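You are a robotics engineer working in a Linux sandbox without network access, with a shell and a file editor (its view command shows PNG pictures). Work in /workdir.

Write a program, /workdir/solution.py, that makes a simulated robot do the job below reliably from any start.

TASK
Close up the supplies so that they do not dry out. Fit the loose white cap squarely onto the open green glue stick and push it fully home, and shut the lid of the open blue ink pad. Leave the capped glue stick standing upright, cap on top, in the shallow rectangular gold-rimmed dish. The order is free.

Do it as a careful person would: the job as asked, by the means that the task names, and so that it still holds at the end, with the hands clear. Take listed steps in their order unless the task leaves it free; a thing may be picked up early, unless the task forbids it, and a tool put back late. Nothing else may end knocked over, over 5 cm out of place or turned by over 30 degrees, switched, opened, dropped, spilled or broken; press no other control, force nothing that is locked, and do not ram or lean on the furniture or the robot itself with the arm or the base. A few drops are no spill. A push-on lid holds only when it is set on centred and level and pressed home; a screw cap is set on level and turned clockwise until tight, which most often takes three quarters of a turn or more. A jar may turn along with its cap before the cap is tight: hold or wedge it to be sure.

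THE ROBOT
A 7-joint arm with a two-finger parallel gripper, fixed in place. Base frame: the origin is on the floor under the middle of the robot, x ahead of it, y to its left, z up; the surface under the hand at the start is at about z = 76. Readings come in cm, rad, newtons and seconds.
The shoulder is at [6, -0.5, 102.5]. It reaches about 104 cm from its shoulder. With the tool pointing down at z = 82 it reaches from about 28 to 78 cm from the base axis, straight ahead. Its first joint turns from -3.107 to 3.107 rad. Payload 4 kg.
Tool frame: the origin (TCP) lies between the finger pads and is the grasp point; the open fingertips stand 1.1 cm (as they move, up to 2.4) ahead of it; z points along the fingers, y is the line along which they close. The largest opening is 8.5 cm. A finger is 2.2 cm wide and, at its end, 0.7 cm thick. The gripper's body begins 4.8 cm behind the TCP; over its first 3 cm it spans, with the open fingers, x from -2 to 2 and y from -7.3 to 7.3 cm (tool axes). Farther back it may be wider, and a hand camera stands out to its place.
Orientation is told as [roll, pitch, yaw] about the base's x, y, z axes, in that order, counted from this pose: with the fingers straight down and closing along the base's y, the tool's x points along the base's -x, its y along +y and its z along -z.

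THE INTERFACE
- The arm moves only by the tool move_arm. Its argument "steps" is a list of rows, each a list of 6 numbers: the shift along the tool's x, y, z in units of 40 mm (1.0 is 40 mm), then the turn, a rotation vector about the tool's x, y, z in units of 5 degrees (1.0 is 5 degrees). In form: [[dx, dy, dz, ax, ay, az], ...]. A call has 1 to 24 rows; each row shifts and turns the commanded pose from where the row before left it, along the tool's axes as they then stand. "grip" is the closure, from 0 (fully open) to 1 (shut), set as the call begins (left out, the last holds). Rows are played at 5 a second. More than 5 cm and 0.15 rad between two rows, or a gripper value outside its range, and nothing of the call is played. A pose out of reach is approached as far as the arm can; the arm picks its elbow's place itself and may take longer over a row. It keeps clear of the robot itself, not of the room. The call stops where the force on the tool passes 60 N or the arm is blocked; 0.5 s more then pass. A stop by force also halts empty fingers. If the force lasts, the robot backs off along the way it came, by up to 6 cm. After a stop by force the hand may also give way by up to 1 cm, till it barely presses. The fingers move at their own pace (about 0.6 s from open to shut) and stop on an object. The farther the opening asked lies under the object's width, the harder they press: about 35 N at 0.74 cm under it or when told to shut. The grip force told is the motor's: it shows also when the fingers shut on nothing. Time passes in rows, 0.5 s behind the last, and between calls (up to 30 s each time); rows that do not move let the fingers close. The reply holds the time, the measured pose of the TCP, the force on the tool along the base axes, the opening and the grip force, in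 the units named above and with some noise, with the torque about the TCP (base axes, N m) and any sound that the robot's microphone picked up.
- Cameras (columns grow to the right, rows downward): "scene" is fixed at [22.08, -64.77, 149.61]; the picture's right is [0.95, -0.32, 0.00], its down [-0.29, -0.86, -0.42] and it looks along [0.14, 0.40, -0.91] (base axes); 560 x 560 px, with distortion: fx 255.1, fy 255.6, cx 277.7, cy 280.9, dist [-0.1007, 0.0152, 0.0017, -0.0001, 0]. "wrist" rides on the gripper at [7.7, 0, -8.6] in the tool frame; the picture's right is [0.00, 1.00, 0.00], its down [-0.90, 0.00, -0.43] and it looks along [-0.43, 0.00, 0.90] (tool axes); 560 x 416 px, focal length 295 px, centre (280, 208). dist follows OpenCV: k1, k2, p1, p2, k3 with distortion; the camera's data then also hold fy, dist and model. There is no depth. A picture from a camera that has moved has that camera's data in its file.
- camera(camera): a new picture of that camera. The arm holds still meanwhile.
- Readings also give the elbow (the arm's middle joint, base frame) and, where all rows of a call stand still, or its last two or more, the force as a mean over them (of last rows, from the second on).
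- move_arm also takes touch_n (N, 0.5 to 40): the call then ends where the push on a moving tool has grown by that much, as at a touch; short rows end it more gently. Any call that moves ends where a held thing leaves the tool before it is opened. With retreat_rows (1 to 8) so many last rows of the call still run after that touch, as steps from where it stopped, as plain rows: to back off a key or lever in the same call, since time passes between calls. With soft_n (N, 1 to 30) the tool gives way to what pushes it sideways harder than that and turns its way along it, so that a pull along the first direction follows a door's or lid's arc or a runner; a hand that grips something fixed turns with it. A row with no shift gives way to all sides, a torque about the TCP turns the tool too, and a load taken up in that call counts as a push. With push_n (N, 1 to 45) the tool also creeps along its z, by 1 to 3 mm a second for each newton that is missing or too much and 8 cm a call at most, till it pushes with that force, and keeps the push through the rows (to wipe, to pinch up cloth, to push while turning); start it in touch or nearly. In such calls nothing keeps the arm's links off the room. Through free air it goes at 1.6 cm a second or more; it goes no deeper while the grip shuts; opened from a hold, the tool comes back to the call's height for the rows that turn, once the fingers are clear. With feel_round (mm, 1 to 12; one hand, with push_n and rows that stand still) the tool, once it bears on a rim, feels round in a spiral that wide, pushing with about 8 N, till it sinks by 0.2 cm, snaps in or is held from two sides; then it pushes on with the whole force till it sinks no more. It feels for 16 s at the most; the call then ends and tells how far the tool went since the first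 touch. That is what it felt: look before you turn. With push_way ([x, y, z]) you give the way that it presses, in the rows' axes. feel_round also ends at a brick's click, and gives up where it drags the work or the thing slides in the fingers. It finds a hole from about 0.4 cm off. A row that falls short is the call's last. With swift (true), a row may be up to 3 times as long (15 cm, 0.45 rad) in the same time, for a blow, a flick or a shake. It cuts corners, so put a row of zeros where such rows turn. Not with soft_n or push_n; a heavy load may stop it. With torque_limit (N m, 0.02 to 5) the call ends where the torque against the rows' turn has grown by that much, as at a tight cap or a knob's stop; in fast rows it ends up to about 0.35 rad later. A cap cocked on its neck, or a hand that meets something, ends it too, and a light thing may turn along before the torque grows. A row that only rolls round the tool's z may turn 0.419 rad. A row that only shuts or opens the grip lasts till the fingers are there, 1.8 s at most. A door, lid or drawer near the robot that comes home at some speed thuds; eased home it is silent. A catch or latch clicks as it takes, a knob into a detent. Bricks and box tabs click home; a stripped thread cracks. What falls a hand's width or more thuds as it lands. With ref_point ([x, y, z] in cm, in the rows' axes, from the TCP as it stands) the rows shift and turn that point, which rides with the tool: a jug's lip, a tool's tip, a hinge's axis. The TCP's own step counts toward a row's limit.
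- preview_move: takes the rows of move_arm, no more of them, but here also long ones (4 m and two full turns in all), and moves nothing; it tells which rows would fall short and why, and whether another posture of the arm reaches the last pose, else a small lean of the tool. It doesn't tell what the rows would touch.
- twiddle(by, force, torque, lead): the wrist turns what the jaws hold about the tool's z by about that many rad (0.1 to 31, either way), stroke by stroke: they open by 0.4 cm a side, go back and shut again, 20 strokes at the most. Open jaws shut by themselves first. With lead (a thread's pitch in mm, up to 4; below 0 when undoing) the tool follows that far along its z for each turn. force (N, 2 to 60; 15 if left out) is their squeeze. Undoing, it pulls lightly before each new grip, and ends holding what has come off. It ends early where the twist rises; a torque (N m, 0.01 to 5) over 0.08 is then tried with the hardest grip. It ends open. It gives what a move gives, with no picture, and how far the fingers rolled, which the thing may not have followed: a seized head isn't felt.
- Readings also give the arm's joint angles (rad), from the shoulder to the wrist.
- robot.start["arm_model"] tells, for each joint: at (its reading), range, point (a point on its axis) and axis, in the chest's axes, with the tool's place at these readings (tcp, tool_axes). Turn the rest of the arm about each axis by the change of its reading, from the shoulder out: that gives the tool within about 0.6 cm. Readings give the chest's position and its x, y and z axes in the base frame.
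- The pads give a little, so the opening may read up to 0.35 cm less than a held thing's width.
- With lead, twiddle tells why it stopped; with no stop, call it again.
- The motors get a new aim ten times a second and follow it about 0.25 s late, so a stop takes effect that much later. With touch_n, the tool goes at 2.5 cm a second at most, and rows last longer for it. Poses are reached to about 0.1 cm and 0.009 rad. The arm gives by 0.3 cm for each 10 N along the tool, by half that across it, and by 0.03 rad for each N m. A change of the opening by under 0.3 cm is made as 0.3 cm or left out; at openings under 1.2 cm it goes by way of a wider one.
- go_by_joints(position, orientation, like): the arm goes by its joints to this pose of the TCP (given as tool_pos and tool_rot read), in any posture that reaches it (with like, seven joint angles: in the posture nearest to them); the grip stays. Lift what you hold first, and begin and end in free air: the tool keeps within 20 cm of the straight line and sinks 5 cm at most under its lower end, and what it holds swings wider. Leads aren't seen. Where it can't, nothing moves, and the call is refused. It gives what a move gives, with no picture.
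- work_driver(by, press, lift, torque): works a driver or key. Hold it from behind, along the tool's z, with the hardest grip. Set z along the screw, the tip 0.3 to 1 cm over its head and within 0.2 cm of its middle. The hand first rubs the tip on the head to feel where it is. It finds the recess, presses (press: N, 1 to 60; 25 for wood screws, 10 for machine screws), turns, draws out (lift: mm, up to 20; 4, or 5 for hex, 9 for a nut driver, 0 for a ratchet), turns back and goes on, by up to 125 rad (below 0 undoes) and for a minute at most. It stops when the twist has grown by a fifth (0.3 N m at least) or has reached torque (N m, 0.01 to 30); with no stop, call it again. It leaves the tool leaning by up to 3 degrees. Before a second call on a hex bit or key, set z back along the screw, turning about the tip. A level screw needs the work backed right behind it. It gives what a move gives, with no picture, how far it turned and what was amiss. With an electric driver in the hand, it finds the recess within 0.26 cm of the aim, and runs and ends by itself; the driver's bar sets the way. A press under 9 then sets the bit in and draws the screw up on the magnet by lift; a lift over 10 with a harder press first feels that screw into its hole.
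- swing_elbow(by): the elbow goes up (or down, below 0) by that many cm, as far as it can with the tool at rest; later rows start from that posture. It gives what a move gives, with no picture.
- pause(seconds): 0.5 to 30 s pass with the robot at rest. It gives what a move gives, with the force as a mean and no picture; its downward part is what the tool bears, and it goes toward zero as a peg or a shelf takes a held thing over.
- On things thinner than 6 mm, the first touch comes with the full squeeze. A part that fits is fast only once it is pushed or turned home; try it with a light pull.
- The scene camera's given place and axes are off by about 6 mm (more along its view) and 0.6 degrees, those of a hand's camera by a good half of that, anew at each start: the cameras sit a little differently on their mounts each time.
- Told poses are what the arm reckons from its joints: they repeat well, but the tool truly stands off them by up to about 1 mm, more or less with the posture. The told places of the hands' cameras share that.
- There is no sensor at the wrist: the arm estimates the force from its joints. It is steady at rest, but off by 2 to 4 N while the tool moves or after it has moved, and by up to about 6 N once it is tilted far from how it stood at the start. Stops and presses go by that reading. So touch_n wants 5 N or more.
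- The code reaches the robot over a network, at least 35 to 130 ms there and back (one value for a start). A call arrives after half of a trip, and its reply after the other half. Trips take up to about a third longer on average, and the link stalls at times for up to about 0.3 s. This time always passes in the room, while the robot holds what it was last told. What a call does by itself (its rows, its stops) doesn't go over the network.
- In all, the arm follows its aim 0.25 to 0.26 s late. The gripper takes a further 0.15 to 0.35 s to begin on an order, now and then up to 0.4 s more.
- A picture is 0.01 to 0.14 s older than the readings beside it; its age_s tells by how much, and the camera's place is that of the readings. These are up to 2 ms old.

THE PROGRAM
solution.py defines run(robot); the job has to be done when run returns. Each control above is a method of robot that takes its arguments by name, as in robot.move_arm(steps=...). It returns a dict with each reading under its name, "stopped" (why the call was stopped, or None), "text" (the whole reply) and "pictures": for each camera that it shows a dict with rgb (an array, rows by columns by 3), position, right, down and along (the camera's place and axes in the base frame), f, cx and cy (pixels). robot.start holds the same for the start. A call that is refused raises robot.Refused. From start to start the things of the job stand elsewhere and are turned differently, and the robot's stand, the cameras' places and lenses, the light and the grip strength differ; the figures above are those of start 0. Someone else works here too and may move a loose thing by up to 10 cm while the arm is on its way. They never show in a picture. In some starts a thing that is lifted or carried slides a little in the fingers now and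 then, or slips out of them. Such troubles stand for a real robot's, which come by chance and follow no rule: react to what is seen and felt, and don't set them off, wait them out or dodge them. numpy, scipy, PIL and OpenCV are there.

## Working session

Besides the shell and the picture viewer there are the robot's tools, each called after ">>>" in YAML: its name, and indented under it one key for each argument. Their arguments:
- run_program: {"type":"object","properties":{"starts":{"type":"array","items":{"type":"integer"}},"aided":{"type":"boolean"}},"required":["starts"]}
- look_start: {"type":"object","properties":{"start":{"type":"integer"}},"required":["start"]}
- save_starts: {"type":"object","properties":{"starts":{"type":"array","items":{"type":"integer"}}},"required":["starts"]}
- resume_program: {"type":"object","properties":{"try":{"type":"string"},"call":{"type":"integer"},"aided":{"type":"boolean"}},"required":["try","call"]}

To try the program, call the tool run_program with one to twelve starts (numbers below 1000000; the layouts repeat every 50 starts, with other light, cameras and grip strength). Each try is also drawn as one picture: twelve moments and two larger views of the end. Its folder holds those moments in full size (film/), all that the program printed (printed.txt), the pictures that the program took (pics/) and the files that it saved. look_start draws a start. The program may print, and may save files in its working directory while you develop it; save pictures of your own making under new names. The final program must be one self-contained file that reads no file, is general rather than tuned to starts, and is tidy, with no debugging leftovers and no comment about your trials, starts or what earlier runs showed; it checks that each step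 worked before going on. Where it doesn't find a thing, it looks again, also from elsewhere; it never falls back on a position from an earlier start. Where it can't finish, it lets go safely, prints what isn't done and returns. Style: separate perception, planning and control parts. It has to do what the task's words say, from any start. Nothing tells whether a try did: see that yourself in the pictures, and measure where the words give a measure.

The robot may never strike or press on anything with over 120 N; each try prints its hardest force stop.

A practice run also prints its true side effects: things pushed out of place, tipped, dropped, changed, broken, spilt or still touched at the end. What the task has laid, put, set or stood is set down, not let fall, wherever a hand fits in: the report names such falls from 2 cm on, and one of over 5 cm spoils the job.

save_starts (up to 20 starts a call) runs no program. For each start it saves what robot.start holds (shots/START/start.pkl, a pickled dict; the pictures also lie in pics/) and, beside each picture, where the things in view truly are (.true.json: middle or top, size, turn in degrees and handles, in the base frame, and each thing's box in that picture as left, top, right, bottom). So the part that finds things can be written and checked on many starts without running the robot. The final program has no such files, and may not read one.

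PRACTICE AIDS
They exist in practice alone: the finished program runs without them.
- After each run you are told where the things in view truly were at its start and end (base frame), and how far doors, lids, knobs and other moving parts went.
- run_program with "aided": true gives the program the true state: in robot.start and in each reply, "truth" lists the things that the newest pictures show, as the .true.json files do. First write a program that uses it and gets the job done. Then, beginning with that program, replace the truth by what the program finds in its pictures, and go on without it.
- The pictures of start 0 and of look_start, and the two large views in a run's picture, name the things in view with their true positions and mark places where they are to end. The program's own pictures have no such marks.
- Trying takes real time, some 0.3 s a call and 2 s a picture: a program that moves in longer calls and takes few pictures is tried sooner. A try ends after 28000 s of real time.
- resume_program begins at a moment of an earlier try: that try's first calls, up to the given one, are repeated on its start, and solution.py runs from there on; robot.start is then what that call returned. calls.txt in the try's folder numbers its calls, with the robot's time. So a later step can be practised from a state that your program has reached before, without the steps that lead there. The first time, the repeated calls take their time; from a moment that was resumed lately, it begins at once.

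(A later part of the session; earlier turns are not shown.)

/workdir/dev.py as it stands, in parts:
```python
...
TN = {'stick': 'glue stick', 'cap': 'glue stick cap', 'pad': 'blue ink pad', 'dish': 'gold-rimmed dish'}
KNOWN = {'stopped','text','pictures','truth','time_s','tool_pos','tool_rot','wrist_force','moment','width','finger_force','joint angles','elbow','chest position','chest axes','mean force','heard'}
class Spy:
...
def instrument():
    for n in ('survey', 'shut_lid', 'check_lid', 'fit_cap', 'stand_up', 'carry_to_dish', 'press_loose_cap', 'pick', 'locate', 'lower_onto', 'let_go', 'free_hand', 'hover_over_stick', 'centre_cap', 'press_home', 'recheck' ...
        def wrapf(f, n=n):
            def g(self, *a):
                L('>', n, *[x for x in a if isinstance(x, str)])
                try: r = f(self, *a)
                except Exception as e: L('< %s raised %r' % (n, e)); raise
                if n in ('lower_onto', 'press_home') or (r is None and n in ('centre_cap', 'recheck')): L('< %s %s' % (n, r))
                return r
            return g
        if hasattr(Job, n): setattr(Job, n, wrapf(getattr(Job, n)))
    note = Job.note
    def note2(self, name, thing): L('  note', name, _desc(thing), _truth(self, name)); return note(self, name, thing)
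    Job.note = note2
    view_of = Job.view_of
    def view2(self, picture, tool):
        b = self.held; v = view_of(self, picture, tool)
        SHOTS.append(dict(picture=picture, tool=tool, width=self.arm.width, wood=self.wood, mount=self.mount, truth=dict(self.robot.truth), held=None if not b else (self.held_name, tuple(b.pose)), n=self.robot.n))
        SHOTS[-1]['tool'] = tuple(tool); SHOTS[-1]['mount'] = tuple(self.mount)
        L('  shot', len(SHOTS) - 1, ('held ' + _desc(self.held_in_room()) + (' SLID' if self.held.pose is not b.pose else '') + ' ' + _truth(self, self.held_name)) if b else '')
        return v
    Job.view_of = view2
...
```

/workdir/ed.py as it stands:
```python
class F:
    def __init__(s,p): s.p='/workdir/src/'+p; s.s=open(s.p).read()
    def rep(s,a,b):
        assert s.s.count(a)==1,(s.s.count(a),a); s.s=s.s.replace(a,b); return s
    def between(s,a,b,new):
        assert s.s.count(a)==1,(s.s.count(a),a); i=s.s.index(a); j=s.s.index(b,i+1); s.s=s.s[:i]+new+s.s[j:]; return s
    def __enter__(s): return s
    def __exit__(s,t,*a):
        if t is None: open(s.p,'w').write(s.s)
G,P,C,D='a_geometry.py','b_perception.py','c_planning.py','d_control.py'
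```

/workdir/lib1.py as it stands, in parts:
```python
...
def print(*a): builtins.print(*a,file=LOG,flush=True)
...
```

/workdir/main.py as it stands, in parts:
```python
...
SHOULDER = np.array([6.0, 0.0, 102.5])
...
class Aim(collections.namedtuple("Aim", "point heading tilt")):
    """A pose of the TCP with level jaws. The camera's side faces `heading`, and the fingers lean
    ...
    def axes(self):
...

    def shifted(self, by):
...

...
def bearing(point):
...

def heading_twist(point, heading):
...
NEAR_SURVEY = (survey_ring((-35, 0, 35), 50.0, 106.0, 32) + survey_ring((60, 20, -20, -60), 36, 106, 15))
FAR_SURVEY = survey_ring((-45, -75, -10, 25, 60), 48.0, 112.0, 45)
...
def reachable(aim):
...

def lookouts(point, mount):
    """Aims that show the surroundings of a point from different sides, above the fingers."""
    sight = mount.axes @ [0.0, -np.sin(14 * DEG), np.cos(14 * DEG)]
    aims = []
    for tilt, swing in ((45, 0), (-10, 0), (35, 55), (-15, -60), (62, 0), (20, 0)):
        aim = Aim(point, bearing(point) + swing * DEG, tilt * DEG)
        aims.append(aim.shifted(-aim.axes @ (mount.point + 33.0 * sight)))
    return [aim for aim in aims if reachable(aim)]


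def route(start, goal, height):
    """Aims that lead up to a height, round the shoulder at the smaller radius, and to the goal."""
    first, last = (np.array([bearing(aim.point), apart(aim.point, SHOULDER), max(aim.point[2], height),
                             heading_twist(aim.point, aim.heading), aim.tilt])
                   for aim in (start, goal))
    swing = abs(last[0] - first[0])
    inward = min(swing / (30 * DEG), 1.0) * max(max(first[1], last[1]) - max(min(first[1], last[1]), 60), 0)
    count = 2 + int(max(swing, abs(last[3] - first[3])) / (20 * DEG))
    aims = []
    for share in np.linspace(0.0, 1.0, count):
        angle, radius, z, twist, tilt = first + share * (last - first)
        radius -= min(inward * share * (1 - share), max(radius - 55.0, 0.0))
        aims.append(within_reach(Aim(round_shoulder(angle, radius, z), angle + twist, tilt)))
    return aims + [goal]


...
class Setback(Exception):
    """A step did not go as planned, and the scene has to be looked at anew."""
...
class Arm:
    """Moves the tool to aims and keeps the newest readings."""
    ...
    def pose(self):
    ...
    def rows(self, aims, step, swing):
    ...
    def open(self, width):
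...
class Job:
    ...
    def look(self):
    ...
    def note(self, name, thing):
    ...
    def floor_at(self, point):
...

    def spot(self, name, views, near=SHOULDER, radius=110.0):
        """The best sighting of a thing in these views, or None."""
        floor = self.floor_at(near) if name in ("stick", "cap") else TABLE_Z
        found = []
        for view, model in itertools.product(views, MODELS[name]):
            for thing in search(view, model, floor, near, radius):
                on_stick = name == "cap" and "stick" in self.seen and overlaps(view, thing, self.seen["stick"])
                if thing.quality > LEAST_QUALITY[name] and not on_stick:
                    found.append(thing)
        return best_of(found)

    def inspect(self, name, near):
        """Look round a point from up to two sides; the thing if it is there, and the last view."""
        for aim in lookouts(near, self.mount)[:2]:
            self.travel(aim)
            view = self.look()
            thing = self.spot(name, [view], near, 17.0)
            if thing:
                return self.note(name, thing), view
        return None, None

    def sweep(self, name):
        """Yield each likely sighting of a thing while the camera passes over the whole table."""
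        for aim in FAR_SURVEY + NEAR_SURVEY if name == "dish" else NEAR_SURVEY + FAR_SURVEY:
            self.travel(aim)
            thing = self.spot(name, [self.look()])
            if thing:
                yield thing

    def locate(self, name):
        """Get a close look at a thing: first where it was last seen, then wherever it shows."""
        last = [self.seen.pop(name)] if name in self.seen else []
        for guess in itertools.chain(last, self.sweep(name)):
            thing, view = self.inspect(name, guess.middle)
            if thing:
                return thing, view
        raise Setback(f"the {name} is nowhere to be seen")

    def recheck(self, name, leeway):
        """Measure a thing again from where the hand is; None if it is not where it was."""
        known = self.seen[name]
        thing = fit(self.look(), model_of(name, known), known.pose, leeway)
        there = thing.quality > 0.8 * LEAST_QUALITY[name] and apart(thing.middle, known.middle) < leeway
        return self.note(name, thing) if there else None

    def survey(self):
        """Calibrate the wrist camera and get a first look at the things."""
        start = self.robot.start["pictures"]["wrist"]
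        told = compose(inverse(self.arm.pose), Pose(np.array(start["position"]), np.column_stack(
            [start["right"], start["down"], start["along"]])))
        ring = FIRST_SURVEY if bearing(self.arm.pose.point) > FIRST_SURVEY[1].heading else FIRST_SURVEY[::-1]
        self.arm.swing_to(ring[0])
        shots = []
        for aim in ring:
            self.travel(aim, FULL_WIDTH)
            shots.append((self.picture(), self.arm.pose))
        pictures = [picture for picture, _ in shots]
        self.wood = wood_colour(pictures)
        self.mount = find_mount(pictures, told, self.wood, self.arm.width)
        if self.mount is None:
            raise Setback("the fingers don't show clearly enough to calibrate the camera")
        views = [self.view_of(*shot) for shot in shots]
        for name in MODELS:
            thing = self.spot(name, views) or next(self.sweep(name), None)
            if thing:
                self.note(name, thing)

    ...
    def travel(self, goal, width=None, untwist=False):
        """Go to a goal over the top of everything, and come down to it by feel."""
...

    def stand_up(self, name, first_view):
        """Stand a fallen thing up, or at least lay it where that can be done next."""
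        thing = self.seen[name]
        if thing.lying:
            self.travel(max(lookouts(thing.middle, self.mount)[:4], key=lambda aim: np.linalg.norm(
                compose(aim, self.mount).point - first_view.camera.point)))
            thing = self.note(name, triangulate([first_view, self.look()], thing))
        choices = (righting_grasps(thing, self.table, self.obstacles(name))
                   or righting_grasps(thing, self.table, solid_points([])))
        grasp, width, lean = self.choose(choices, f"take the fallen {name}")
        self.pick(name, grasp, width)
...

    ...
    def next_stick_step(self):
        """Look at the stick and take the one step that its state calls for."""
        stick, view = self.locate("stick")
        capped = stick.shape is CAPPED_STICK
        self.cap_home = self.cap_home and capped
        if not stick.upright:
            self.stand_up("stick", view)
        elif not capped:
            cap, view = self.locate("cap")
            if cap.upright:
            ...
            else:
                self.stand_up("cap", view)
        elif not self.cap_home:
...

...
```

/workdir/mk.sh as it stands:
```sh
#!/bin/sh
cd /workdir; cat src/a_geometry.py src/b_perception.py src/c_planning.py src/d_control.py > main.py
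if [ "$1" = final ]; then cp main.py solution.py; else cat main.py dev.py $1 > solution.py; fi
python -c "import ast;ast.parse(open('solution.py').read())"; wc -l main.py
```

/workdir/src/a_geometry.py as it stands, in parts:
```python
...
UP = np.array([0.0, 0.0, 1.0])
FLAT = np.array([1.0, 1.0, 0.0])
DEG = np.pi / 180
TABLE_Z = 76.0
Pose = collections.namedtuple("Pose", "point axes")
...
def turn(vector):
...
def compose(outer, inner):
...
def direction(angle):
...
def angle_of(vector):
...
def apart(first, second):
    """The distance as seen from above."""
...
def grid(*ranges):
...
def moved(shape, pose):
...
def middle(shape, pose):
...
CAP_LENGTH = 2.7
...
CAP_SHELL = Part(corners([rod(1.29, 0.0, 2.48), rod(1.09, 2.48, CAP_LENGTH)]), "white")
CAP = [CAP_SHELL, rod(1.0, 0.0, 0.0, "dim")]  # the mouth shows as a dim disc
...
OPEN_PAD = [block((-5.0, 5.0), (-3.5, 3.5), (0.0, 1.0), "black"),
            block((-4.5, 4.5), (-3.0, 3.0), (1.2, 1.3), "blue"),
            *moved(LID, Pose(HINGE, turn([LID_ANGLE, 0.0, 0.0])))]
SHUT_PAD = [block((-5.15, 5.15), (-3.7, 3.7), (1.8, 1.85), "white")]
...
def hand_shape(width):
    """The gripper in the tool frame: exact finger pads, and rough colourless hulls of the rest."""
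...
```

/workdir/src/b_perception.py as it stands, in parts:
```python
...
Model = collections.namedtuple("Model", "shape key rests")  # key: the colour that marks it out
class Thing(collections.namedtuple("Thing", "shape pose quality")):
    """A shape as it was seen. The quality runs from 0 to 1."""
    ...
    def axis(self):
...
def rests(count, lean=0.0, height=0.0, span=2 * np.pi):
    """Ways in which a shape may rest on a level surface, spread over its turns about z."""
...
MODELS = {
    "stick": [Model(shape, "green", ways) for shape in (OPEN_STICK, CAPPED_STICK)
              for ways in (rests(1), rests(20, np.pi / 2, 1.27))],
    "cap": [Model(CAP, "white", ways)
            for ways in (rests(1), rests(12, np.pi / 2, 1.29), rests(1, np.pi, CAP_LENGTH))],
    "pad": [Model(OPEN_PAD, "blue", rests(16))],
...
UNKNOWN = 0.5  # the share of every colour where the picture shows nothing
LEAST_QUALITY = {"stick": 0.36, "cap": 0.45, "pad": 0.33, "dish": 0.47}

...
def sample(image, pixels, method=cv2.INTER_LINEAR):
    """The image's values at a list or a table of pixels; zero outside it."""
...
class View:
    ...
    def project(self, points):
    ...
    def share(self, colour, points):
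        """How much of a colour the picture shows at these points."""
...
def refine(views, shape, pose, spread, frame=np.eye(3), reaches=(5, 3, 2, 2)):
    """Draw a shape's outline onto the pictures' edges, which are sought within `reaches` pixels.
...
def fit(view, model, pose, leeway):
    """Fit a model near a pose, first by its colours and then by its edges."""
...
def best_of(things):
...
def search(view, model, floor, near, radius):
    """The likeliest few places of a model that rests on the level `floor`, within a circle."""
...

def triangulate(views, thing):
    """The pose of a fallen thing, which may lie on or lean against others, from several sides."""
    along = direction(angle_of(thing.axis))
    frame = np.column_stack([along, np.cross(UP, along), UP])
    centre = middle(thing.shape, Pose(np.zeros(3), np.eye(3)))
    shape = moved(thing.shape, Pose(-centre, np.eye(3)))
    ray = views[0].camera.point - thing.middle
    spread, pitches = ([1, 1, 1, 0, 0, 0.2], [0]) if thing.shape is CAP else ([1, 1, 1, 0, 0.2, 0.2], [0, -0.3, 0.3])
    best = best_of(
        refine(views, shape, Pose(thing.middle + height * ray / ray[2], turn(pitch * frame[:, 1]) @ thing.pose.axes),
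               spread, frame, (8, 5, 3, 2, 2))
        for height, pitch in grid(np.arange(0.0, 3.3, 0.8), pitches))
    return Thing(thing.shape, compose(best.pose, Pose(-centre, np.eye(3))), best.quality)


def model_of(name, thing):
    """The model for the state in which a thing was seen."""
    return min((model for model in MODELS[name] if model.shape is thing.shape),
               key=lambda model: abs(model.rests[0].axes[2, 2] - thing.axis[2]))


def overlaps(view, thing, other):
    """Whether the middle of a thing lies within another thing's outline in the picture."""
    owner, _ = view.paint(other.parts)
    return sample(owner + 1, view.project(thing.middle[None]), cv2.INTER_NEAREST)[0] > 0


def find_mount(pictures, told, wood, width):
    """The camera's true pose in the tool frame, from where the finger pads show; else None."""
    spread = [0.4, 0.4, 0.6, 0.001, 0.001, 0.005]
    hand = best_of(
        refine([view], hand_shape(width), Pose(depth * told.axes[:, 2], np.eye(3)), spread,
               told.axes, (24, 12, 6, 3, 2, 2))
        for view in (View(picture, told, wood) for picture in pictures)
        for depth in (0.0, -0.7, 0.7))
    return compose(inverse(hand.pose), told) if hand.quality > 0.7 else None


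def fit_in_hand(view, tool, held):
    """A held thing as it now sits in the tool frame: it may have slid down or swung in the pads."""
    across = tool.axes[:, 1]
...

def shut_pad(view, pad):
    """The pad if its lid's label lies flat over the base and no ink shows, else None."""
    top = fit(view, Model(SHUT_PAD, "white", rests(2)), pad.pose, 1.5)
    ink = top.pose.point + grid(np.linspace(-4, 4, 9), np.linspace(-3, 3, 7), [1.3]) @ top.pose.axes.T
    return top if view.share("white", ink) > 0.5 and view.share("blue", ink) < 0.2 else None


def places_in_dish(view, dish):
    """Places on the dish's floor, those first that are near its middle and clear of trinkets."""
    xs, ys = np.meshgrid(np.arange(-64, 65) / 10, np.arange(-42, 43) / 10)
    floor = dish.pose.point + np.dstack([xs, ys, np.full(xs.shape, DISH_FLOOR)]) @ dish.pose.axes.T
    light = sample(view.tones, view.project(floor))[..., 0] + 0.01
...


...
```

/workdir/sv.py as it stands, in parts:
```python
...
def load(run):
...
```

```bash
cd /workdir && export OMP_NUM_THREADS=1 && cat > e.py <<'E'
from ed import *
with F(P) as f:
    f.between('''def triangulate(''','''def model_of(''','''def triangulate(views, thing):
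    """How a thing rests, from several sides: it may lie on or lean against something else."""
    centre = middle(thing.shape, Pose(np.zeros(3), np.eye(3)))
    shape = moved(thing.shape, Pose(-centre, np.eye(3)))
    along = direction(angle_of(thing.axis))
    frame = np.column_stack([along, np.cross(UP, along), UP])
    if thing.shape is CAP:
        ways, pitch = [rest.axes for model in MODELS["cap"] for rest in model.rests], 0.0
    else:
        ways, pitch = [turn(lean * frame[:, 1]) @ thing.pose.axes for lean in (0.0, -0.3, 0.3)], 0.2
    ray = views[0].camera.point - thing.middle
    fits = []
    for height in (0.0, 0.4, 1.2, 2.0, 2.8):
        spread = [1.0, 1.0, min(height, 0.5), 0.0, pitch, 0.2]
        fits += [refine(views, shape, Pose(thing.middle + height * ray / ray[2], axes), spread, frame,
                        (8, 5, 3, 2, 2)) for axes in ways]
        if best_of(fits).quality > 0.8:
            break
    best = best_of(fits)
    return Thing(thing.shape, compose(best.pose, Pose(-centre, np.eye(3))), best.quality)


def mouth_checked(view, cap):
    """The cap, turned end for end if need be: its open end shows dimmer than the rim round it."""
    sight = view.camera.point - cap.middle
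    facing = sight @ cap.axis / np.linalg.norm(sight)
    end = cap.pose.point + CAP_LENGTH * (facing > 0) * cap.axis
    across = np.cross(cap.axis, sight + 1e-6)
    across /= np.linalg.norm(across)

    def light(radius, angles):
        ring = np.outer(np.cos(angles), across) + np.outer(np.sin(angles), np.cross(across, cap.axis))
        return np.median(sample(view.tones, view.project(end + radius * ring))[:, 0])

    sides = grid((0.0, np.pi), np.linspace(-0.5, 0.5, 7)).sum(axis=1)
    hollow = light(0.5, np.arange(16) * np.pi / 8) < 0.85 * light(1.14, sides)
    if abs(facing) < 0.25 or hollow == (facing < 0):
        return cap
    return cap._replace(pose=compose(cap.pose, Pose(CAP_LENGTH * UP, turn([0.0, np.pi, 0.0]))))


''')
    f.rep('"cap": 0.45','"cap": 0.42')
    f.between('''def shut_pad(''','''def places_in_dish''','''def shut_pad(view, pad):
    """The pad if its lid's label lies flat over the base and no ink shows, else None."""
    model = Model(SHUT_PAD, "white", rests(8, span=np.pi))
    for top in [fit(view, model, pad.pose, 1.5), *search(view, model, TABLE_Z, pad.middle, 14.0)]:
        ink = top.pose.point + grid(range(-4, 5), range(-3, 4), [1.3]) @ top.pose.axes.T
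        if top.quality > 0.3 and view.share("white", ink) > 0.5 and view.share("blue", ink) < 0.2:
            return top
    return None


''')
with F(C) as f:
    f.between('''def lookouts(''','''def route(''','''def camera_on(point, distance, tilt, swing, mount):
    """The aim that shows a point from a distance, in the part of the picture above the fingers."""
    sight = mount.axes @ [0.0, -np.sin(14 * DEG), np.cos(14 * DEG)]
    aim = Aim(point, bearing(point) + swing * DEG, tilt * DEG)
    return aim.shifted(-aim.axes @ (mount.point + distance * sight))


def lookouts(point, mount):
    """Aims that show the surroundings of a point from different sides."""
    sides = ((45, 0), (-10, 0), (35, 55), (-15, -60), (60, 0), (20, 0))
    return list(filter(reachable, (camera_on(point, 33.0, *side, mount) for side in sides)))


def viewpoint(point, line, mount):
    """The aim that shows a point from near by, as nearly along a line as the arm allows."""
    def merit(aim):
        return abs((compose(aim, mount).point - point) @ line) - abs(heading_twist(point, aim.heading))

    sides = grid((-25, -10, 12, 22, 32, 45), range(-120, 121, 30))
    aims = [camera_on(point, 27.0, *side, mount) for side in sides]
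    return max(aims, key=lambda aim: merit(aim) + 100 * reachable(aim))


''')
with F(D) as f:
    f.between('''    def spot(self''','''    def recheck(''','''    def spot(self, name, views, near=SHOULDER, radius=110.0):
        """The likely sightings of a thing in these views, the best first."""
        floor = self.floor_at(near) if name in ("stick", "cap") else TABLE_Z
        stick = self.seen.get("stick") if name == "cap" else None
        found = [thing for view, model in itertools.product(views, MODELS[name])
                 for thing in search(view, model, floor, near, radius)
                 if thing.quality > LEAST_QUALITY[name] and not (stick and overlaps(view, thing, stick))]
        return sorted(found, key=lambda thing: -thing.quality)

    def sweep(self, name):
        """Yield each likely sighting of a thing while the camera passes over the whole table."""
        for aim in FAR_SURVEY + NEAR_SURVEY if name == "dish" else NEAR_SURVEY + FAR_SURVEY:
            self.travel(aim)
            yield from self.spot(name, [self.look()])

    def look_along(self, line, thing):
        self.travel(viewpoint(thing.middle, line, self.mount))
        return self.look()

    def examine(self, thing, view):
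        """Settle how a cap or a fallen stick rests; None if other sides show that it is none."""
        if thing.shape is not CAP and not thing.lying:
            return thing
        views = [view, self.look_along(UP, thing)]
        thing = triangulate(views, thing)
        if thing.quality < 0.55:
            return None
        if thing.shape is not CAP:
            return thing
        if thing.lying:
            views.append(self.look_along(thing.axis, thing))
            thing = refine(views[-1:], [CAP_SHELL], thing.pose, [0.1, 0.1, 0, 0, 0, 0.05])._replace(shape=CAP)
        return mouth_checked(views[-1], thing)

    def inspect(self, name, near, decoys):
        """Look round a point from up to two sides; the thing if it is there, and a view of it."""
        aims = lookouts(near, self.mount)
        if self.held:
            aims.sort(key=lambda aim: abs(aim.tilt - self.arm.aim.tilt))
        for aim in aims[:2]:
            self.travel(aim)
            view = self.look()
            for guess in self.spot(name, [view], near, 17.0):
                if all(apart(guess.middle, decoy) > 2.0 for decoy in decoys):
                    thing = self.examine(guess, view)
                    if thing:
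                        return self.note(name, thing), view
                    decoys.append(guess.middle)
        return None, None

    def locate(self, name):
        """Get a close look at a thing: first where it was last seen, then wherever it shows."""
        last = [self.seen.pop(name)] if name in self.seen else []
        decoys = []
        for guess in itertools.chain(last, self.sweep(name)):
            if all(apart(guess.middle, decoy) > 2.0 for decoy in decoys):
                thing, view = self.inspect(name, guess.middle, decoys)
                if thing:
                    return thing, view
                decoys.append(guess.middle)
        raise Setback(f"the {name} is nowhere to be seen")

''')
    f.rep('''            thing = self.spot(name, views) or next(self.sweep(name), None)
''','''            thing = next(itertools.chain(self.spot(name, views), self.sweep(name)), None)
''')
    f.between('''    def stand_up(self, name, first_view):''','''        choices = (righting''','''    def stand_up(self, name):
        """Stand a fallen thing up, or at least lay it where that can be done next."""
        thing = self.seen[name]
''')
    f.rep('''        stick, view = self.locate("stick")
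        capped''','''        stick, _ = self.locate("stick")
        capped''')
    f.rep('self.stand_up("stick", view)','self.stand_up("stick")')
    f.rep('cap, view = self.locate("cap")','cap, _ = self.locate("cap")')
    f.rep('self.stand_up("cap", view)','self.stand_up("cap")')
E
python e.py && ./mk.sh && cat > y.py <<'E'
from sv import *
import time
np.set_printoptions(suppress=True,precision=2)
def V(s): return view(s,moved(hand_shape(s['width']),Pose(*s['tool'])))
for r in sorted(glob.glob('runs/019_*'))[int(sys.argv[1])::2]:
    S=[s for s in load(r[5:]) if 'label' in s]
    for kind in ('up','lying','down'):
        far=[s for s in S if s['label']==kind+' far']; near=[s for s in S if s['label']==kind+' 8']
        for a in far[:2]:
          for b in near[:3:2]:
            c=np.array(a['truth']['glue stick cap']['centre']); va,vb=V(a),V(b)
            g=best_of(x for m in MODELS['cap'] for x in search(va,m,76,c,4))
            t0=time.time(); t=triangulate([va,vb],g); u=mouth_checked(vb,t)
            print(r[9:],kind,'q%.2f'%t.quality,u.middle-c,'dot %.2f %.2f'%(t.axis@a['top'],u.axis@a['top']),'%.1fs'%(time.time()-t0))
E
(timeout 560 python -u y.py 0 > o1.txt &  timeout 560 python -u y.py 1 > o2.txt; wait); cat o1.txt o2.txt
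cat > y.py <<'E'
from sv import *
for r in sorted(glob.glob('runs/01[568]_*')):
    L=open(r+'/log.txt').read().split('> check_lid')[1]; k=int(L.split('  shot ')[1].split()[0]); s=load(r[5:])[k]
    t=s['truth']['blue ink pad lid']; v=view(s,moved(hand_shape(s['width']),Pose(*s['tool'])))
    c=np.array(t['centre'])*FLAT+76*UP; yaw=0 if c[1]>0 else -45*DEG
    a=shut_pad(v,Thing(OPEN_PAD,Pose(c,turn(yaw*UP)),1)); b=shut_pad(v,Thing(OPEN_PAD,Pose(c+[7,-6,0],turn((yaw+.5)*UP)),1))
    print(r[5:],a and '%.2f'%a.quality,b and '%.2f %.2f'%(b.quality,apart(b.middle,c)),end='; ')
E
python y.py
```

```text
1510 main.py
start140 up q0.99 [-0.11  0.01  0.05] dot 1.00 1.00 2.9s
start140 lying q0.91 [-0.06 -0.05 -0.01] dot 1.00 1.00 2.5s
start140 lying q0.92 [-0.12  0.04 -0.01] dot 1.00 1.00 2.1s
start140 lying q0.93 [-0.04 -0.06 -0.01] dot 1.00 1.00 1.8s
start140 lying q0.77 [-0.13 -0.04 -0.15] dot 1.00 1.00 11.4s
start140 down q1.00 [-0.12 -0.04  0.05] dot 1.00 1.00 2.2s
start140 down q0.89 [-0.1  -0.05  0.05] dot 1.00 1.00 2.2s
start44 up q0.98 [0.1  0.05 0.05] dot 1.00 1.00 2.3s
start44 lying q0.97 [-0.05  0.13 -0.19] dot 1.00 1.00 3.7s
start44 lying q0.81 [-0.04  0.03 -0.01] dot 1.00 1.00 2.4s
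start44 lying q0.93 [ 0.01 -0.03 -0.01] dot 1.00 1.00 1.7s
start44 lying q0.85 [-0.03  0.02 -0.01] dot 1.00 1.00 2.5s
start44 down q0.98 [0.04 0.08 0.05] dot 1.00 1.00 2.7s
start44 down q0.94 [0.03 0.07 0.05] dot 1.00 1.00 1.9s
start59 up q0.98 [-0.14 -0.09  0.05] dot 1.00 1.00 2.3s
start59 lying q0.84 [-0.08 -0.18 -0.01] dot 1.00 1.00 2.2s
start59 lying q0.86 [-0.03 -0.1  -0.01] dot 1.00 1.00 2.2s
start59 lying q0.70 [-0.11 -0.24  0.11] dot 0.00 0.00 14.6s
start59 lying q0.77 [-0.02 -0.12 -0.04] dot 1.00 1.00 11.6s
start30 up q0.92 [-0.05 -0.04  0.05] dot 1.00 1.00 1.8s
start30 lying q0.96 [ 0.04 -0.08 -0.01] dot 1.00 1.00 2.0s
start30 lying q0.99 [ 0.05 -0.04 -0.01] dot 1.00 1.00 2.2s
start30 lying q0.88 [ 0.03 -0.09 -0.01] dot 1.00 1.00 1.7s
start30 lying q0.88 [ 0.05 -0.05 -0.01] dot 1.00 1.00 2.1s
start30 down q0.99 [-0.06  0.03  0.05] dot 1.00 1.00 1.8s
start30 down q0.95 [-0.04  0.03  0.05] dot 1.00 1.00 2.1s
start47 up q0.92 [0.01 0.05 0.05] dot 1.00 1.00 2.2s
start47 lying q0.88 [-0.02  0.01 -0.01] dot 1.00 1.00 2.1s
start47 lying q0.86 [-0.03 -0.02 -0.01] dot 1.00 1.00 2.1s
start47 lying q0.90 [-0.    0.02 -0.01] dot 1.00 1.00 2.1s
start47 lying q0.85 [-0.02 -0.02 -0.01] dot 1.00 1.00 2.1s
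start47 down q0.95 [0.04 0.08 0.05] dot 1.00 1.00 1.9s
start47 down q0.94 [0.05 0.08 0.05] dot 1.00 1.00 1.9s
start91 up q0.92 [-0.1  -0.01  0.05] dot 1.00 1.00 1.9s
start91 lying q0.96 [ 0.02  0.02 -0.01] dot 1.00 1.00 2.1s
start91 lying q0.85 [ 0.1   0.09 -0.14] dot -1.00 1.00 4.3s
start91 lying q0.99 [ 0.04  0.03 -0.01] dot 1.00 1.00 1.6s
start91 lying q0.88 [ 0.11  0.14 -0.01] dot -1.00 1.00 2.3s
start91 down q0.95 [-0.04 -0.07  0.05] dot 1.00 1.00 2.0s
start91 down q0.94 [-0.03 -0.07  0.05] dot 1.00 1.00 2.2s
015_start0 0.81 0.81 0.12; 015_start3 0.77 0.77 0.04; 016_start10 0.85 0.85 0.07; 016_start20 0.80 0.81 0.20; 016_start21 0.86 0.86 0.14; 016_start40 0.79 0.79 0.20; 016_start41 0.83 0.83 0.21; 016_start49 0.82 0.82 0.33; 018_start24 0.79 0.78 0.34; 018_start4 0.85 0.85 0.24; 018_start40 0.79 0.79 0.20; 018_start41 0.85 0.85 0.24; 018_start43 0.84 0.85 0.23; 018_start49 0.83 0.83 0.21; 
```

```bash
cd /workdir && export OMP_NUM_THREADS=1 && cat > sc_drop.py <<'E'

# ---- practice scenario: let the held thing fall once ----
def scenario(spy):
    rng = np.random.default_rng(int(spy.start['pictures']['wrist']['rgb'].sum()))
    state = dict(armed=False, done=False, phase=PHASES[int(rng.integers(len(PHASES)))], share=rng.uniform(.25, .8))
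    L('PLAN', state); builtins.print('drop in', state['phase'])
    f = getattr(Job, state['phase'])
    def g(self, *a):
        state['armed'] = True
        try: return f(self, *a)
        finally: state['armed'] = False
    setattr(Job, state['phase'], g)
    play = Arm.play
    def play2(self, rows, **o):
        if state['armed'] and not state['done'] and self.loaded and len(rows) >= 7 and 'touch_n' not in o:
            state['done'] = True; k = min(max(4, int(state['share'] * len(rows))), 23); L('DROP')
            play(self, rows[:k]); play(self, rows[k:k + 2], grip=0.6); play(self, [self.REST] * 3, grip=0.8)
            self.target = self.pose; return False
        return play(self, rows, **o)
    Arm.play = play2
E
sed -i "s/'recheck', 'take_by_cap')/'recheck', 'take_by_cap', 'examine')/; s/n in ('centre_cap', 'recheck')/n in ('centre_cap', 'recheck', 'examine')/; s/'mean force','heard'}/'mean force','heard',\"joints allow a turn about the tool's z of\"}/" dev.py
(echo "PHASES=['hover_over_stick','carry_to_dish']"; cat sc_drop.py) > scen.py; ./mk.sh scen.py
cat > sm.sh <<'E'
#!/bin/sh
for d in runs/$1*; do echo "== $d"; sed -n '/^DROP/,$p' $d/log.txt | grep -v "^    #" | grep -v "^  shot [0-9]* $" | grep -v "^> recheck\|^> locate\|^> examine\|^> pick\|^> let_go\|^> lower" | sed 's/ax \[0\. 0\. 1\.\]//; s/  */ /g' | cut -c1-130 | head -${2:-40}; done
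E
chmod +x sm.sh
```

```text
1510 main.py
```

>>> run_program:
  starts: [41,12,13,23,26,37]
  aided: true

```text
start 41: the program ran to its end; ended at 497 s after 244 calls; force stops 0; side effects: none; picture: runs/020_start41/film.png
truly, at the start (base frame, cm): glue stick middle [72.3, -29.2, 80.1], turned -67.0 degrees; blue ink pad lid middle [64.6, -41.5, 80.5], turned to 110.1 degrees (shut 0.0, open 150.0); gold-rimmed dish middle [35.2, -85.9, 77.1], turned 135.0 degrees; glue stick cap middle [55.9, -30.4, 77.3], turned 135.0 degrees; white chipboard tag middle [26.9, -35.4, 76.1], turned 126.0 degrees; brown chipboard tag middle [33.9, -42.4, 76.1], turned 142.0 degrees; red marker middle [48.8, -44.4, 76.8], turned 121.0 degrees; red marker cap middle [44.2, -47.0, 76.8], turned 121.0 degrees; memories stamp middle [19.1, -44.5, 77.5], turned 130.0 degrees; crepe glue eraser middle [12.7, -33.9, 76.5], turned 147.0 degrees
truly, at the end (base frame, cm): glue stick middle [34.0, -86.6, 80.8], turned -115.0 degrees; blue ink pad lid middle [68.8, -37.4, 77.6], turned to -0.0 degrees (shut 0.0, open 150.0); gold-rimmed dish middle [35.2, -85.9, 77.1], turned 135.0 degrees; ball-tipped scoring stylus middle [22.0, -72.9, 76.4], turned 23.0 degrees; glue stick cap middle [34.0, -86.6, 84.6], turned -72.0 degrees; pencil middle [33.9, -59.4, 76.4], turned -137.0 degrees; camper card middle [40.4, -75.2, 76.6], its own corners [[46.7, -74.7, 76.5], [41.7, -69.0, 76.7], [34.0, -75.7, 76.5], [39.0, -81.4, 76.4]], 100% lying open; card with little trees middle [40.2, -76.1, 76.5], its own corners [[46.5, -75.2, 76.4], [41.2, -69.8, 76.6], [33.9, -76.9, 76.3], [39.2, -82.4, 76.3]], 100% lying open; peach striped card middle [41.0, -76.6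, 76.3], its own corners [[47.3, -75.6, 76.3], [41.8, -70.3, 76.6], [34.7, -77.5, 76.3], [40.1, -82.9, 76.3]], 100% lying open; gold diamond charm middle [35.8, -82.7, 76.8], turned 160.0 degrees; width stop middle [41.8, -80.4, 78.0], slid to 0.0 (shut 0.0, open 9.0); black offcut middle [46.9, -69.0, 76.6], its own corners [[52.3, -67.5, 76.4], [43.8, -64.3, 76.3], [41.4, -70.4, 76.5], [50.0, -73.7, 76.5]], 100% lying open; hello stamp middle [26.2, -51.6, 77.5], turned 139.0 degrees; gold aeroplane middle [38.0, -86.2, 76.8], turned 157.0 degrees; clear charm box middle [50.0, -59.1, 77.6], turned 123.0 degrees; gold button middle [50.0, -59.4, 76.8], turned -123.0 degrees
truly, parts that move: blue ink pad lid turns from 0 (shut) to 150 (open) degrees: 110.1 at the start, -0 to 110.1 on the way, -0 at the end; red ink pad lid turns from 0 (shut) to 150 (open) degrees: -0 at the start, -0 to -0 on the way, -0 at the end; trimmer rail turns from 0 (shut) to 100 (open) degrees: -0 at the start, -0 to -0 on the way, -0 at the end; width stop slides from 0 (shut) to 90 (open) mm: 0 at the start, 0 to 0 on the way, 0 at the end
drop in hover_over_stick
Setback: what was held has slipped out.
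Setback: what was held has slipped out.
Setback: what was held has slipped out.
Setback: what was held has slipped out.
Done.
t=497 calls=244 pics=54 cpu=137

start 12: the program ran to its end; ended at 827 s after 405 calls; force stops 0; side effects: none; picture: runs/020_start12/film.png
truly, at the start (base frame, cm): glue stick middle [49.0, 2.4, 80.1], turned 27.0 degrees; blue ink pad lid middle [75.0, 16.3, 80.5], turned to 110.1 degrees (shut 0.0, open 150.0); gold-rimmed dish middle [85.7, -35.9, 77.1], turned 180.0 degrees; red ink pad lid middle [39.0, -29.9, 77.6], turned to -0.0 degrees (shut 0.0, open 150.0); red ink pad middle [39.0, -30.0, 76.7], turned 180.0 degrees; crepe glue eraser middle [33.0, -15.0, 76.5], turned -168.0 degrees; memories stamp middle [45.0, -18.0, 77.5], turned 175.0 degrees; spray cleaner trigger middle [28.5, -54.3, 98.5], turned to -0.0 degrees (shut 0.0, open 20.0); spray cleaner middle [32.0, -53.0, 89.5], turned 20.0 degrees; hello stamp middle [55.0, -18.0, 77.5], turned -176.0 degrees; white chipboard tag middle [44.0, -6.0, 76.1], turned 171.0 degrees; bottom left embellishment cabinet drawer middle [12.6, -53.9, 93.0], slid to 0.0 (shut 0.0, open 12.5); brown chipboard tag middle [54.0, -6.0, 76.1], turned -173.0 degrees; felt wiping block middle [45.0, -54.0, 77.4], turned -172.0 degrees; middle middle embellishment cabinet drawer middle [2.0, -53.9, 100.8], slid to 0.0 (shut 0.0, open 12.5); top middle embellishment cabinet drawer middle [2.0, -53.9, 108.5], slid to 0.0 (shut 0.0, open 12.5)
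truly, at the end (base frame, cm): glue stick middle [85.5, -37.5, 80.8], turned 56.0 degrees; blue ink pad lid middle [75.0, 22.1, 77.6], turned to -0.0 degrees (shut 0.0, open 150.0); gold-rimmed dish middle [85.7, -35.9, 77.1], turned 180.0 degrees; ball-tipped scoring stylus middle [67.1, -36.0, 76.4], turned 68.0 degrees; glue stick cap middle [85.5, -37.5, 84.6], turned -42.0 degrees; pencil middle [66.0, -18.0, 76.4], turned -92.0 degrees; camper card middle [81.7, -24.7, 76.6], its own corners [[85.8, -19.8, 76.5], [78.2, -19.3, 76.7], [77.6, -29.5, 76.5], [85.1, -30.0, 76.4]], 100% lying open; card with little trees middle [82.2, -25.4, 76.5], its own corners [[86.1, -20.3, 76.4], [78.5, -20.3, 76.6], [78.4, -30.4, 76.3], [86.0, -30.5, 76.3]], 100% lying open; peach striped card middle [83.1, -25.2, 76.3], its own corners [[86.8, -20.0, 76.3], [79.3, -20.1, 76.6], [79.4, -30.3, 76.3], [86.9, -30.2, 76.3]], 100% lying open; gold diamond charm middle [83.8, -33.2, 76.8], turned -155.0 degrees; width stop middle [86.4, -27.3, 78.0], slid to 0.0 (shut 0.0, open 9.0); hello stamp middle [55.0, -18.0, 77.5], turned -176.0 degrees; black offcut middle [81.9, -15.6, 76.6], its own corners [[84.7, -10.7, 76.4], [76.4, -14.5, 76.3], [79.1, -20.5, 76.5], [87.4, -16.8, 76.5]], 100% lying open; gold aeroplane middle [87.8, -34.1, 76.8], turned -158.0 degrees; gold button middle [74.8, -8.7, 76.8], turned -61.0 degrees; bead cup middle [68.0, -53.0, 79.3], turned 180.0 degrees
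truly, parts that move: blue ink pad lid turns from 0 (shut) to 150 (open) degrees: 110.1 at the start, -0 to 110.1 on the way, -0 at the end; red ink pad lid turns from 0 (shut) to 150 (open) degrees: -0 at the start, -0 to -0 on the way, -0 at the end; spray cleaner trigger turns from 0 (shut) to 20 (open) degrees: -0 at the start, -0 to -0 on the way, -0 at the end; bottom left embellishment cabinet drawer slides from 0 (shut) to 125 (open) mm: 0 at the start, 0 to 0 on the way, 0 at the end; middle middle embellishment cabinet drawer slides from 0 (shut) to 125 (open) mm: 0 at the start, 0 to 0 on the way, 0 at the end; top middle embellishment cabinet drawer slides from 0 (shut) to 125 (open) mm: 0 at the start, 0 to 0 on the way, 0 at the end; bottom middle embellishment cabinet drawer slides from 0 (shut) to 125 (open) mm: 0 at the start, 0 to 0 on the way, 0 at the end; daylight lamp switch rocker turns from -7 (shut) to 7 (open) degrees: 7 at the start, 7 to 7 on the way, 7 at the end
drop in carry_to_dish
Setback: what was held has slipped out.
Setback: what was held has slipped out.
Setback: what was held has slipped out.
Setback: the stick finds no firm footing.
Setback: what was held has slipped out.
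Done.
t=827 calls=405 pics=88 cpu=195

start 13: the program ran to its end; ended at 352 s after 165 calls; force stops 0; side effects: none; picture: runs/020_start13/film.png
truly, at the start (base frame, cm): glue stick middle [59.8, 10.7, 80.1], turned 152.0 degrees; blue ink pad lid middle [75.0, 16.3, 80.5], turned to 110.1 degrees (shut 0.0, open 150.0); gold-rimmed dish middle [85.7, -35.9, 77.1], turned 180.0 degrees; white chipboard tag middle [44.0, -6.0, 76.1], turned 171.0 degrees; memories stamp middle [45.0, -18.0, 77.5], turned 175.0 degrees; brown chipboard tag middle [54.0, -6.0, 76.1], turned -173.0 degrees; hello stamp middle [55.0, -18.0, 77.5], turned -176.0 degrees; crepe glue eraser middle [33.0, -15.0, 76.5], turned -168.0 degrees; red marker cap middle [64.5, -2.0, 76.8], turned 166.0 degrees; red ink pad lid middle [39.0, -29.9, 77.6], turned to -0.0 degrees (shut 0.0, open 150.0); pencil middle [66.0, -18.0, 76.4], turned -92.0 degrees; red ink pad middle [39.0, -30.0, 76.7], turned 180.0 degrees; red marker middle [65.9, 3.1, 76.8], turned 166.0 degrees; gold button middle [74.8, -8.7, 76.8], turned -61.0 degrees; glue stick cap middle [61.0, 18.0, 77.3], turned 180.0 degrees; gold button middle [76.1, -2.8, 76.8], turned -146.0 degrees
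truly, at the end (base frame, cm): glue stick middle [85.3, -37.4, 80.8], turned 81.0 degrees; blue ink pad lid middle [75.1, 22.1, 77.6], turned to -0.0 degrees (shut 0.0, open 150.0); gold-rimmed dish middle [85.7, -35.9, 77.1], turned 180.0 degrees; ball-tipped scoring stylus middle [67.1, -36.0, 76.4], turned 68.0 degrees; glue stick cap middle [85.3, -37.4, 84.6], turned 72.0 degrees; pencil middle [66.0, -18.0, 76.4], turned -92.0 degrees; camper card middle [81.7, -24.7, 76.6], its own corners [[85.8, -19.8, 76.5], [78.2, -19.3, 76.7], [77.6, -29.5, 76.5], [85.1, -30.0, 76.4]], 100% lying open; card with little trees middle [82.2, -25.4, 76.5], its own corners [[86.1, -20.3, 76.4], [78.5, -20.3, 76.6], [78.4, -30.4, 76.3], [86.0, -30.5, 76.3]], 100% lying open; peach striped card middle [83.1, -25.2, 76.3], its own corners [[86.8, -20.0, 76.3], [79.3, -20.1, 76.6], [79.4, -30.3, 76.3], [86.9, -30.2, 76.3]], 100% lying open; gold diamond charm middle [83.8, -33.2, 76.8], turned -155.0 degrees; width stop middle [86.4, -27.3, 78.0], slid to 0.0 (shut 0.0, open 9.0); hello stamp middle [55.0, -18.0, 77.5], turned -176.0 degrees; black offcut middle [81.9, -15.6, 76.6], its own corners [[84.7, -10.7, 76.4], [76.4, -14.5, 76.3], [79.1, -20.5, 76.5], [87.4, -16.8, 76.5]], 100% lying open; gold aeroplane middle [87.8, -34.1, 76.8], turned -158.0 degrees; gold button middle [74.8, -8.7, 76.8], turned -62.0 degrees; clear charm box middle [77.2, -6.5, 77.6], turned 168.0 degrees
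truly, parts that move: blue ink pad lid turns from 0 (shut) to 150 (open) degrees: 110.1 at the start, -0 to 110.1 on the way, -0 at the end; red ink pad lid turns from 0 (shut) to 150 (open) degrees: -0 at the start, -0 to -0 on the way, -0 at the end; spray cleaner trigger turns from 0 (shut) to 20 (open) degrees: -0 at the start, -0 to -0 on the way, -0 at the end; daylight lamp switch rocker turns from -7 (shut) to 7 (open) degrees: 7 at the start, 7 to 7 on the way, 7 at the end; top left embellishment cabinet drawer slides from 0 (shut) to 125 (open) mm: 0 at the start, 0 to 0 on the way, 0 at the end; middle left embellishment cabinet drawer slides from 0 (shut) to 125 (open) mm: 0 at the start, 0 to 0 on the way, 0 at the end; bottom left embellishment cabinet drawer slides from 0 (shut) to 125 (open) mm: 0 at the start, 0 to 0 on the way, 0 at the end; top middle embellishment cabinet drawer slides from 0 (shut) to 125 (open) mm: 0 at the start, 0 to 0 on the way, 0 at the end
drop in carry_to_dish
Setback: what was held has slipped out.
Done.
t=352 calls=165 pics=36 cpu=123

start 23: the program ran to its end; ended at 289 s after 133 calls; force stops 0; side effects: none; picture: runs/020_start23/film.png
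truly, at the start (base frame, cm): glue stick middle [46.0, -11.5, 80.1], turned -75.0 degrees; blue ink pad lid middle [64.6, -41.5, 80.5], turned to 110.1 degrees (shut 0.0, open 150.0); gold-rimmed dish middle [35.2, -85.9, 77.1], turned 135.0 degrees; glue stick cap middle [55.9, -30.4, 77.3], turned 135.0 degrees; white chipboard tag middle [26.9, -35.4, 76.1], turned 126.0 degrees
truly, at the end (base frame, cm): glue stick middle [33.9, -87.1, 80.8], turned -132.0 degrees; blue ink pad lid middle [68.8, -37.4, 77.6], turned to -0.0 degrees (shut 0.0, open 150.0); gold-rimmed dish middle [35.2, -85.9, 77.1], turned 135.0 degrees; ball-tipped scoring stylus middle [22.0, -72.9, 76.4], turned 23.0 degrees; glue stick cap middle [33.9, -87.1, 84.6], turned 145.0 degrees; pencil middle [33.9, -59.4, 76.4], turned -137.0 degrees; camper card middle [40.4, -75.2, 76.6], its own corners [[46.7, -74.7, 76.5], [41.7, -69.0, 76.7], [34.0, -75.7, 76.5], [39.0, -81.4, 76.4]], 100% lying open; card with little trees middle [40.2, -76.1, 76.5], its own corners [[46.5, -75.2, 76.4], [41.2, -69.8, 76.6], [33.9, -76.9, 76.3], [39.2, -82.4, 76.3]], 100% lying open; peach striped card middle [41.0, -76.6, 76.3], its own corners [[47.3, -75.6, 76.3], [41.8, -70.3, 76.6], [34.7, -77.5, 76.3], [40.1, -82.9, 76.3]], 100% lying open; gold diamond charm middle [35.8, -82.7, 76.8], turned 160.0 degrees; width stop middle [41.8, -80.4, 78.0], slid to 0.0 (shut 0.0, open 9.0); hello stamp middle [26.2, -51.6, 77.5], turned 139.0 degrees; black offcut middle [46.9, -69.0, 76.6], its own corners [[52.3, -67.5, 76.4], [43.8, -64.3, 76.3], [41.4, -70.4, 76.5], [50.0, -73.7, 76.5]], 100% lying open; gold aeroplane middle [38.0, -86.2, 76.8], turned 157.0 degrees; gold button middle [46.8, -59.0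, 76.8], turned -106.0 degrees; bead cup middle [10.6, -85.6, 79.3], turned 135.0 degrees
truly, parts that move: blue ink pad lid turns from 0 (shut) to 150 (open) degrees: 110.1 at the start, -0 to 110.1 on the way, -0 at the end; red ink pad lid turns from 0 (shut) to 150 (open) degrees: -0 at the start, -0 to -0 on the way, -0 at the end; trimmer rail turns from 0 (shut) to 100 (open) degrees: -0 at the start, -0 to -0 on the way, -0 at the end; width stop slides from 0 (shut) to 90 (open) mm: 0 at the start, 0 to 0 on the way, 0 at the end
drop in hover_over_stick
Setback: what was held has slipped out.
Done.
t=288 calls=133 pics=30 cpu=127

start 26: the program ran to its end; ended at 288 s after 135 calls; force stops 0; side effects: none; picture: runs/020_start26/film.png
truly, at the start (base frame, cm): glue stick middle [48.3, 31.0, 80.1], turned 16.0 degrees; blue ink pad lid middle [75.0, 16.3, 80.5], turned to 110.1 degrees (shut 0.0, open 150.0); gold-rimmed dish middle [85.7, -35.9, 77.1], turned 180.0 degrees; glue stick cap middle [61.0, 18.0, 77.3], turned 180.0 degrees; white chipboard tag middle [44.0, -6.0, 76.1], turned 171.0 degrees; brown chipboard tag middle [54.0, -6.0, 76.1], turned -173.0 degrees; red marker middle [65.9, 3.1, 76.8], turned 166.0 degrees; red marker cap middle [64.5, -2.0, 76.8], turned 166.0 degrees; blue ink pad middle [75.0, 22.0, 76.7], turned 180.0 degrees; crepe glue eraser middle [33.0, -15.0, 76.5], turned -168.0 degrees; memories stamp middle [45.0, -18.0, 77.5], turned 175.0 degrees; hello stamp middle [55.0, -18.0, 77.5], turned -176.0 degrees
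truly, at the end (base frame, cm): glue stick middle [85.5, -37.6, 80.8], turned -56.0 degrees; blue ink pad lid middle [75.1, 22.1, 77.6], turned to -0.0 degrees (shut 0.0, open 150.0); gold-rimmed dish middle [85.7, -35.9, 77.1], turned 180.0 degrees; ball-tipped scoring stylus middle [67.1, -36.0, 76.4], turned 68.0 degrees; glue stick cap middle [85.5, -37.6, 84.6], turned 126.0 degrees; camper card middle [81.7, -24.7, 76.6], its own corners [[85.8, -19.8, 76.5], [78.2, -19.3, 76.7], [77.6, -29.5, 76.5], [85.1, -30.0, 76.4]], 100% lying open; card with little trees middle [82.2, -25.4, 76.5], its own corners [[86.1, -20.3, 76.4], [78.5, -20.3, 76.6], [78.4, -30.4, 76.3], [86.0, -30.5, 76.3]], 100% lying open; peach striped card middle [83.1, -25.2, 76.3], its own corners [[86.8, -20.0, 76.3], [79.3, -20.1, 76.6], [79.4, -30.3, 76.3], [86.9, -30.2, 76.3]], 100% lying open; pencil middle [61.1, -17.7, 76.4], turned -88.0 degrees; gold diamond charm middle [83.8, -33.2, 76.8], turned -155.0 degrees; width stop middle [86.4, -27.3, 78.0], slid to 0.0 (shut 0.0, open 9.0); hello stamp middle [55.0, -18.0, 77.5], turned -176.0 degrees; black offcut middle [81.9, -15.6, 76.6], its own corners [[84.7, -10.7, 76.4], [76.4, -14.5, 76.3], [79.1, -20.5, 76.5], [87.4, -16.8, 76.5]], 100% lying open; gold aeroplane middle [87.8, -34.1, 76.8], turned -158.0 degrees; gold button middle [74.8, -8.7, 76.8], turned -61.0 degrees; bead cup middle [68.0, -53.0, 79.3], turned 180.0 degrees
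truly, parts that move: blue ink pad lid turns from 0 (shut) to 150 (open) degrees: 110.1 at the start, -0 to 110.1 on the way, -0 at the end; red ink pad lid turns from 0 (shut) to 150 (open) degrees: -0 at the start, -0 to -0 on the way, -0 at the end; spray cleaner trigger turns from 0 (shut) to 20 (open) degrees: -0 at the start, -0 to -0 on the way, -0 at the end; bottom left embellishment cabinet drawer slides from 0 (shut) to 125 (open) mm: 0 at the start, 0 to 0 on the way, 0 at the end; daylight lamp switch rocker turns from -7 (shut) to 7 (open) degrees: 7 at the start, 7 to 7 on the way, 7 at the end; trimmer rail turns from 0 (shut) to 100 (open) degrees: -0 at the start, -0 to -0 on the way, -0 at the end; width stop slides from 0 (shut) to 90 (open) mm: 0 at the start, 0 to 0 on the way, 0 at the end
drop in carry_to_dish
Setback: what was held has slipped out.
Done.
t=288 calls=135 pics=30 cpu=117

start 37: the program ran to its end; ended at 495 s after 251 calls; force stops 0; side effects: none; picture: runs/020_start37/film.png
truly, at the start (base frame, cm): glue stick middle [35.6, -27.6, 80.1], turned -5.0 degrees; blue ink pad lid middle [64.6, -41.5, 80.5], turned to 110.1 degrees (shut 0.0, open 150.0); gold-rimmed dish middle [35.2, -85.9, 77.1], turned 135.0 degrees; red ink pad lid middle [6.5, -48.7, 77.6], turned to -0.0 degrees (shut 0.0, open 150.0); memories stamp middle [19.1, -44.5, 77.5], turned 130.0 degrees; red ink pad middle [6.4, -48.8, 76.7], turned 135.0 degrees; crepe glue eraser middle [12.7, -33.9, 76.5], turned 147.0 degrees; hello stamp middle [26.2, -51.6, 77.5], turned 139.0 degrees; white chipboard tag middle [26.9, -35.4, 76.1], turned 126.0 degrees; spray cleaner middle [-14.8, -60.1, 89.5], turned -25.0 degrees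; brown chipboard tag middle [33.9, -42.4, 76.1], turned 142.0 degrees; daylight lamp switch rocker middle [-17.6, -68.6, 106.3], turned to 7.0 degrees (shut -7.0, open 7.0); pencil middle [33.9, -59.4, 76.4], turned -137.0 degrees; felt wiping block middle [-6.4, -70.0, 77.4], turned 143.0 degrees; middle left embellishment cabinet drawer middle [-29.2, -47.0, 100.8], slid to 0.0 (shut 0.0, open 12.5); ball-tipped scoring stylus middle [22.0, -72.9, 76.4], turned 23.0 degrees
truly, at the end (base frame, cm): glue stick middle [33.9, -87.1, 80.8], turned -44.0 degrees; blue ink pad lid middle [68.8, -37.5, 77.6], turned to -0.0 degrees (shut 0.0, open 150.0); gold-rimmed dish middle [35.2, -85.9, 77.1], turned 135.0 degrees; ball-tipped scoring stylus middle [22.0, -72.9, 76.4], turned 23.0 degrees; glue stick cap middle [33.9, -87.1, 84.6], turned 49.0 degrees; camper card middle [40.4, -75.2, 76.6], its own corners [[46.7, -74.7, 76.5], [41.7, -69.0, 76.7], [34.0, -75.7, 76.5], [39.0, -81.4, 76.4]], 100% lying open; pencil middle [33.9, -59.4, 76.4], turned -137.0 degrees; card with little trees middle [40.2, -76.1, 76.5], its own corners [[46.5, -75.2, 76.4], [41.2, -69.8, 76.6], [33.9, -76.9, 76.3], [39.2, -82.4, 76.3]], 100% lying open; peach striped card middle [41.0, -76.6, 76.3], its own corners [[47.3, -75.6, 76.3], [41.8, -70.3, 76.6], [34.7, -77.5, 76.3], [40.1, -82.9, 76.3]], 100% lying open; gold diamond charm middle [35.8, -82.7, 76.8], turned 160.0 degrees; width stop middle [41.8, -80.4, 78.0], slid to 0.0 (shut 0.0, open 9.0); black offcut middle [46.9, -69.0, 76.6], its own corners [[52.3, -67.5, 76.4], [43.8, -64.3, 76.3], [41.4, -70.4, 76.5], [50.0, -73.7, 76.5]], 100% lying open; hello stamp middle [26.2, -51.6, 77.5], turned 139.0 degrees; gold aeroplane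 middle [38.0, -86.2, 76.8], turned 157.0 degrees; clear charm box middle [50.0, -59.4, 77.6], turned 123.0 degrees; gold button middle [50.0, -59.5, 76.8], turned -124.0 degrees
truly, parts that move: blue ink pad lid turns from 0 (shut) to 150 (open) degrees: 110.1 at the start, -0 to 110.1 on the way, -0 at the end; red ink pad lid turns from 0 (shut) to 150 (open) degrees: -0 at the start, -0 to -0 on the way, -0 at the end; daylight lamp switch rocker turns from -7 (shut) to 7 (open) degrees: 7 at the start, 7 to 7 on the way, 7 at the end; middle left embellishment cabinet drawer slides from 0 (shut) to 125 (open) mm: 0 at the start, 0 to 0 on the way, 0 at the end; trimmer rail turns from 0 (shut) to 100 (open) degrees: -0 at the start, -0 to -0 on the way, -0 at the end; width stop slides from 0 (shut) to 90 (open) mm: 0 at the start, 0 to 0 on the way, 0 at the end
drop in carry_to_dish
Setback: what was held has slipped out.
Setback: what was held has slipped out.
Done.
t=495 calls=251 pics=56 cpu=124
```

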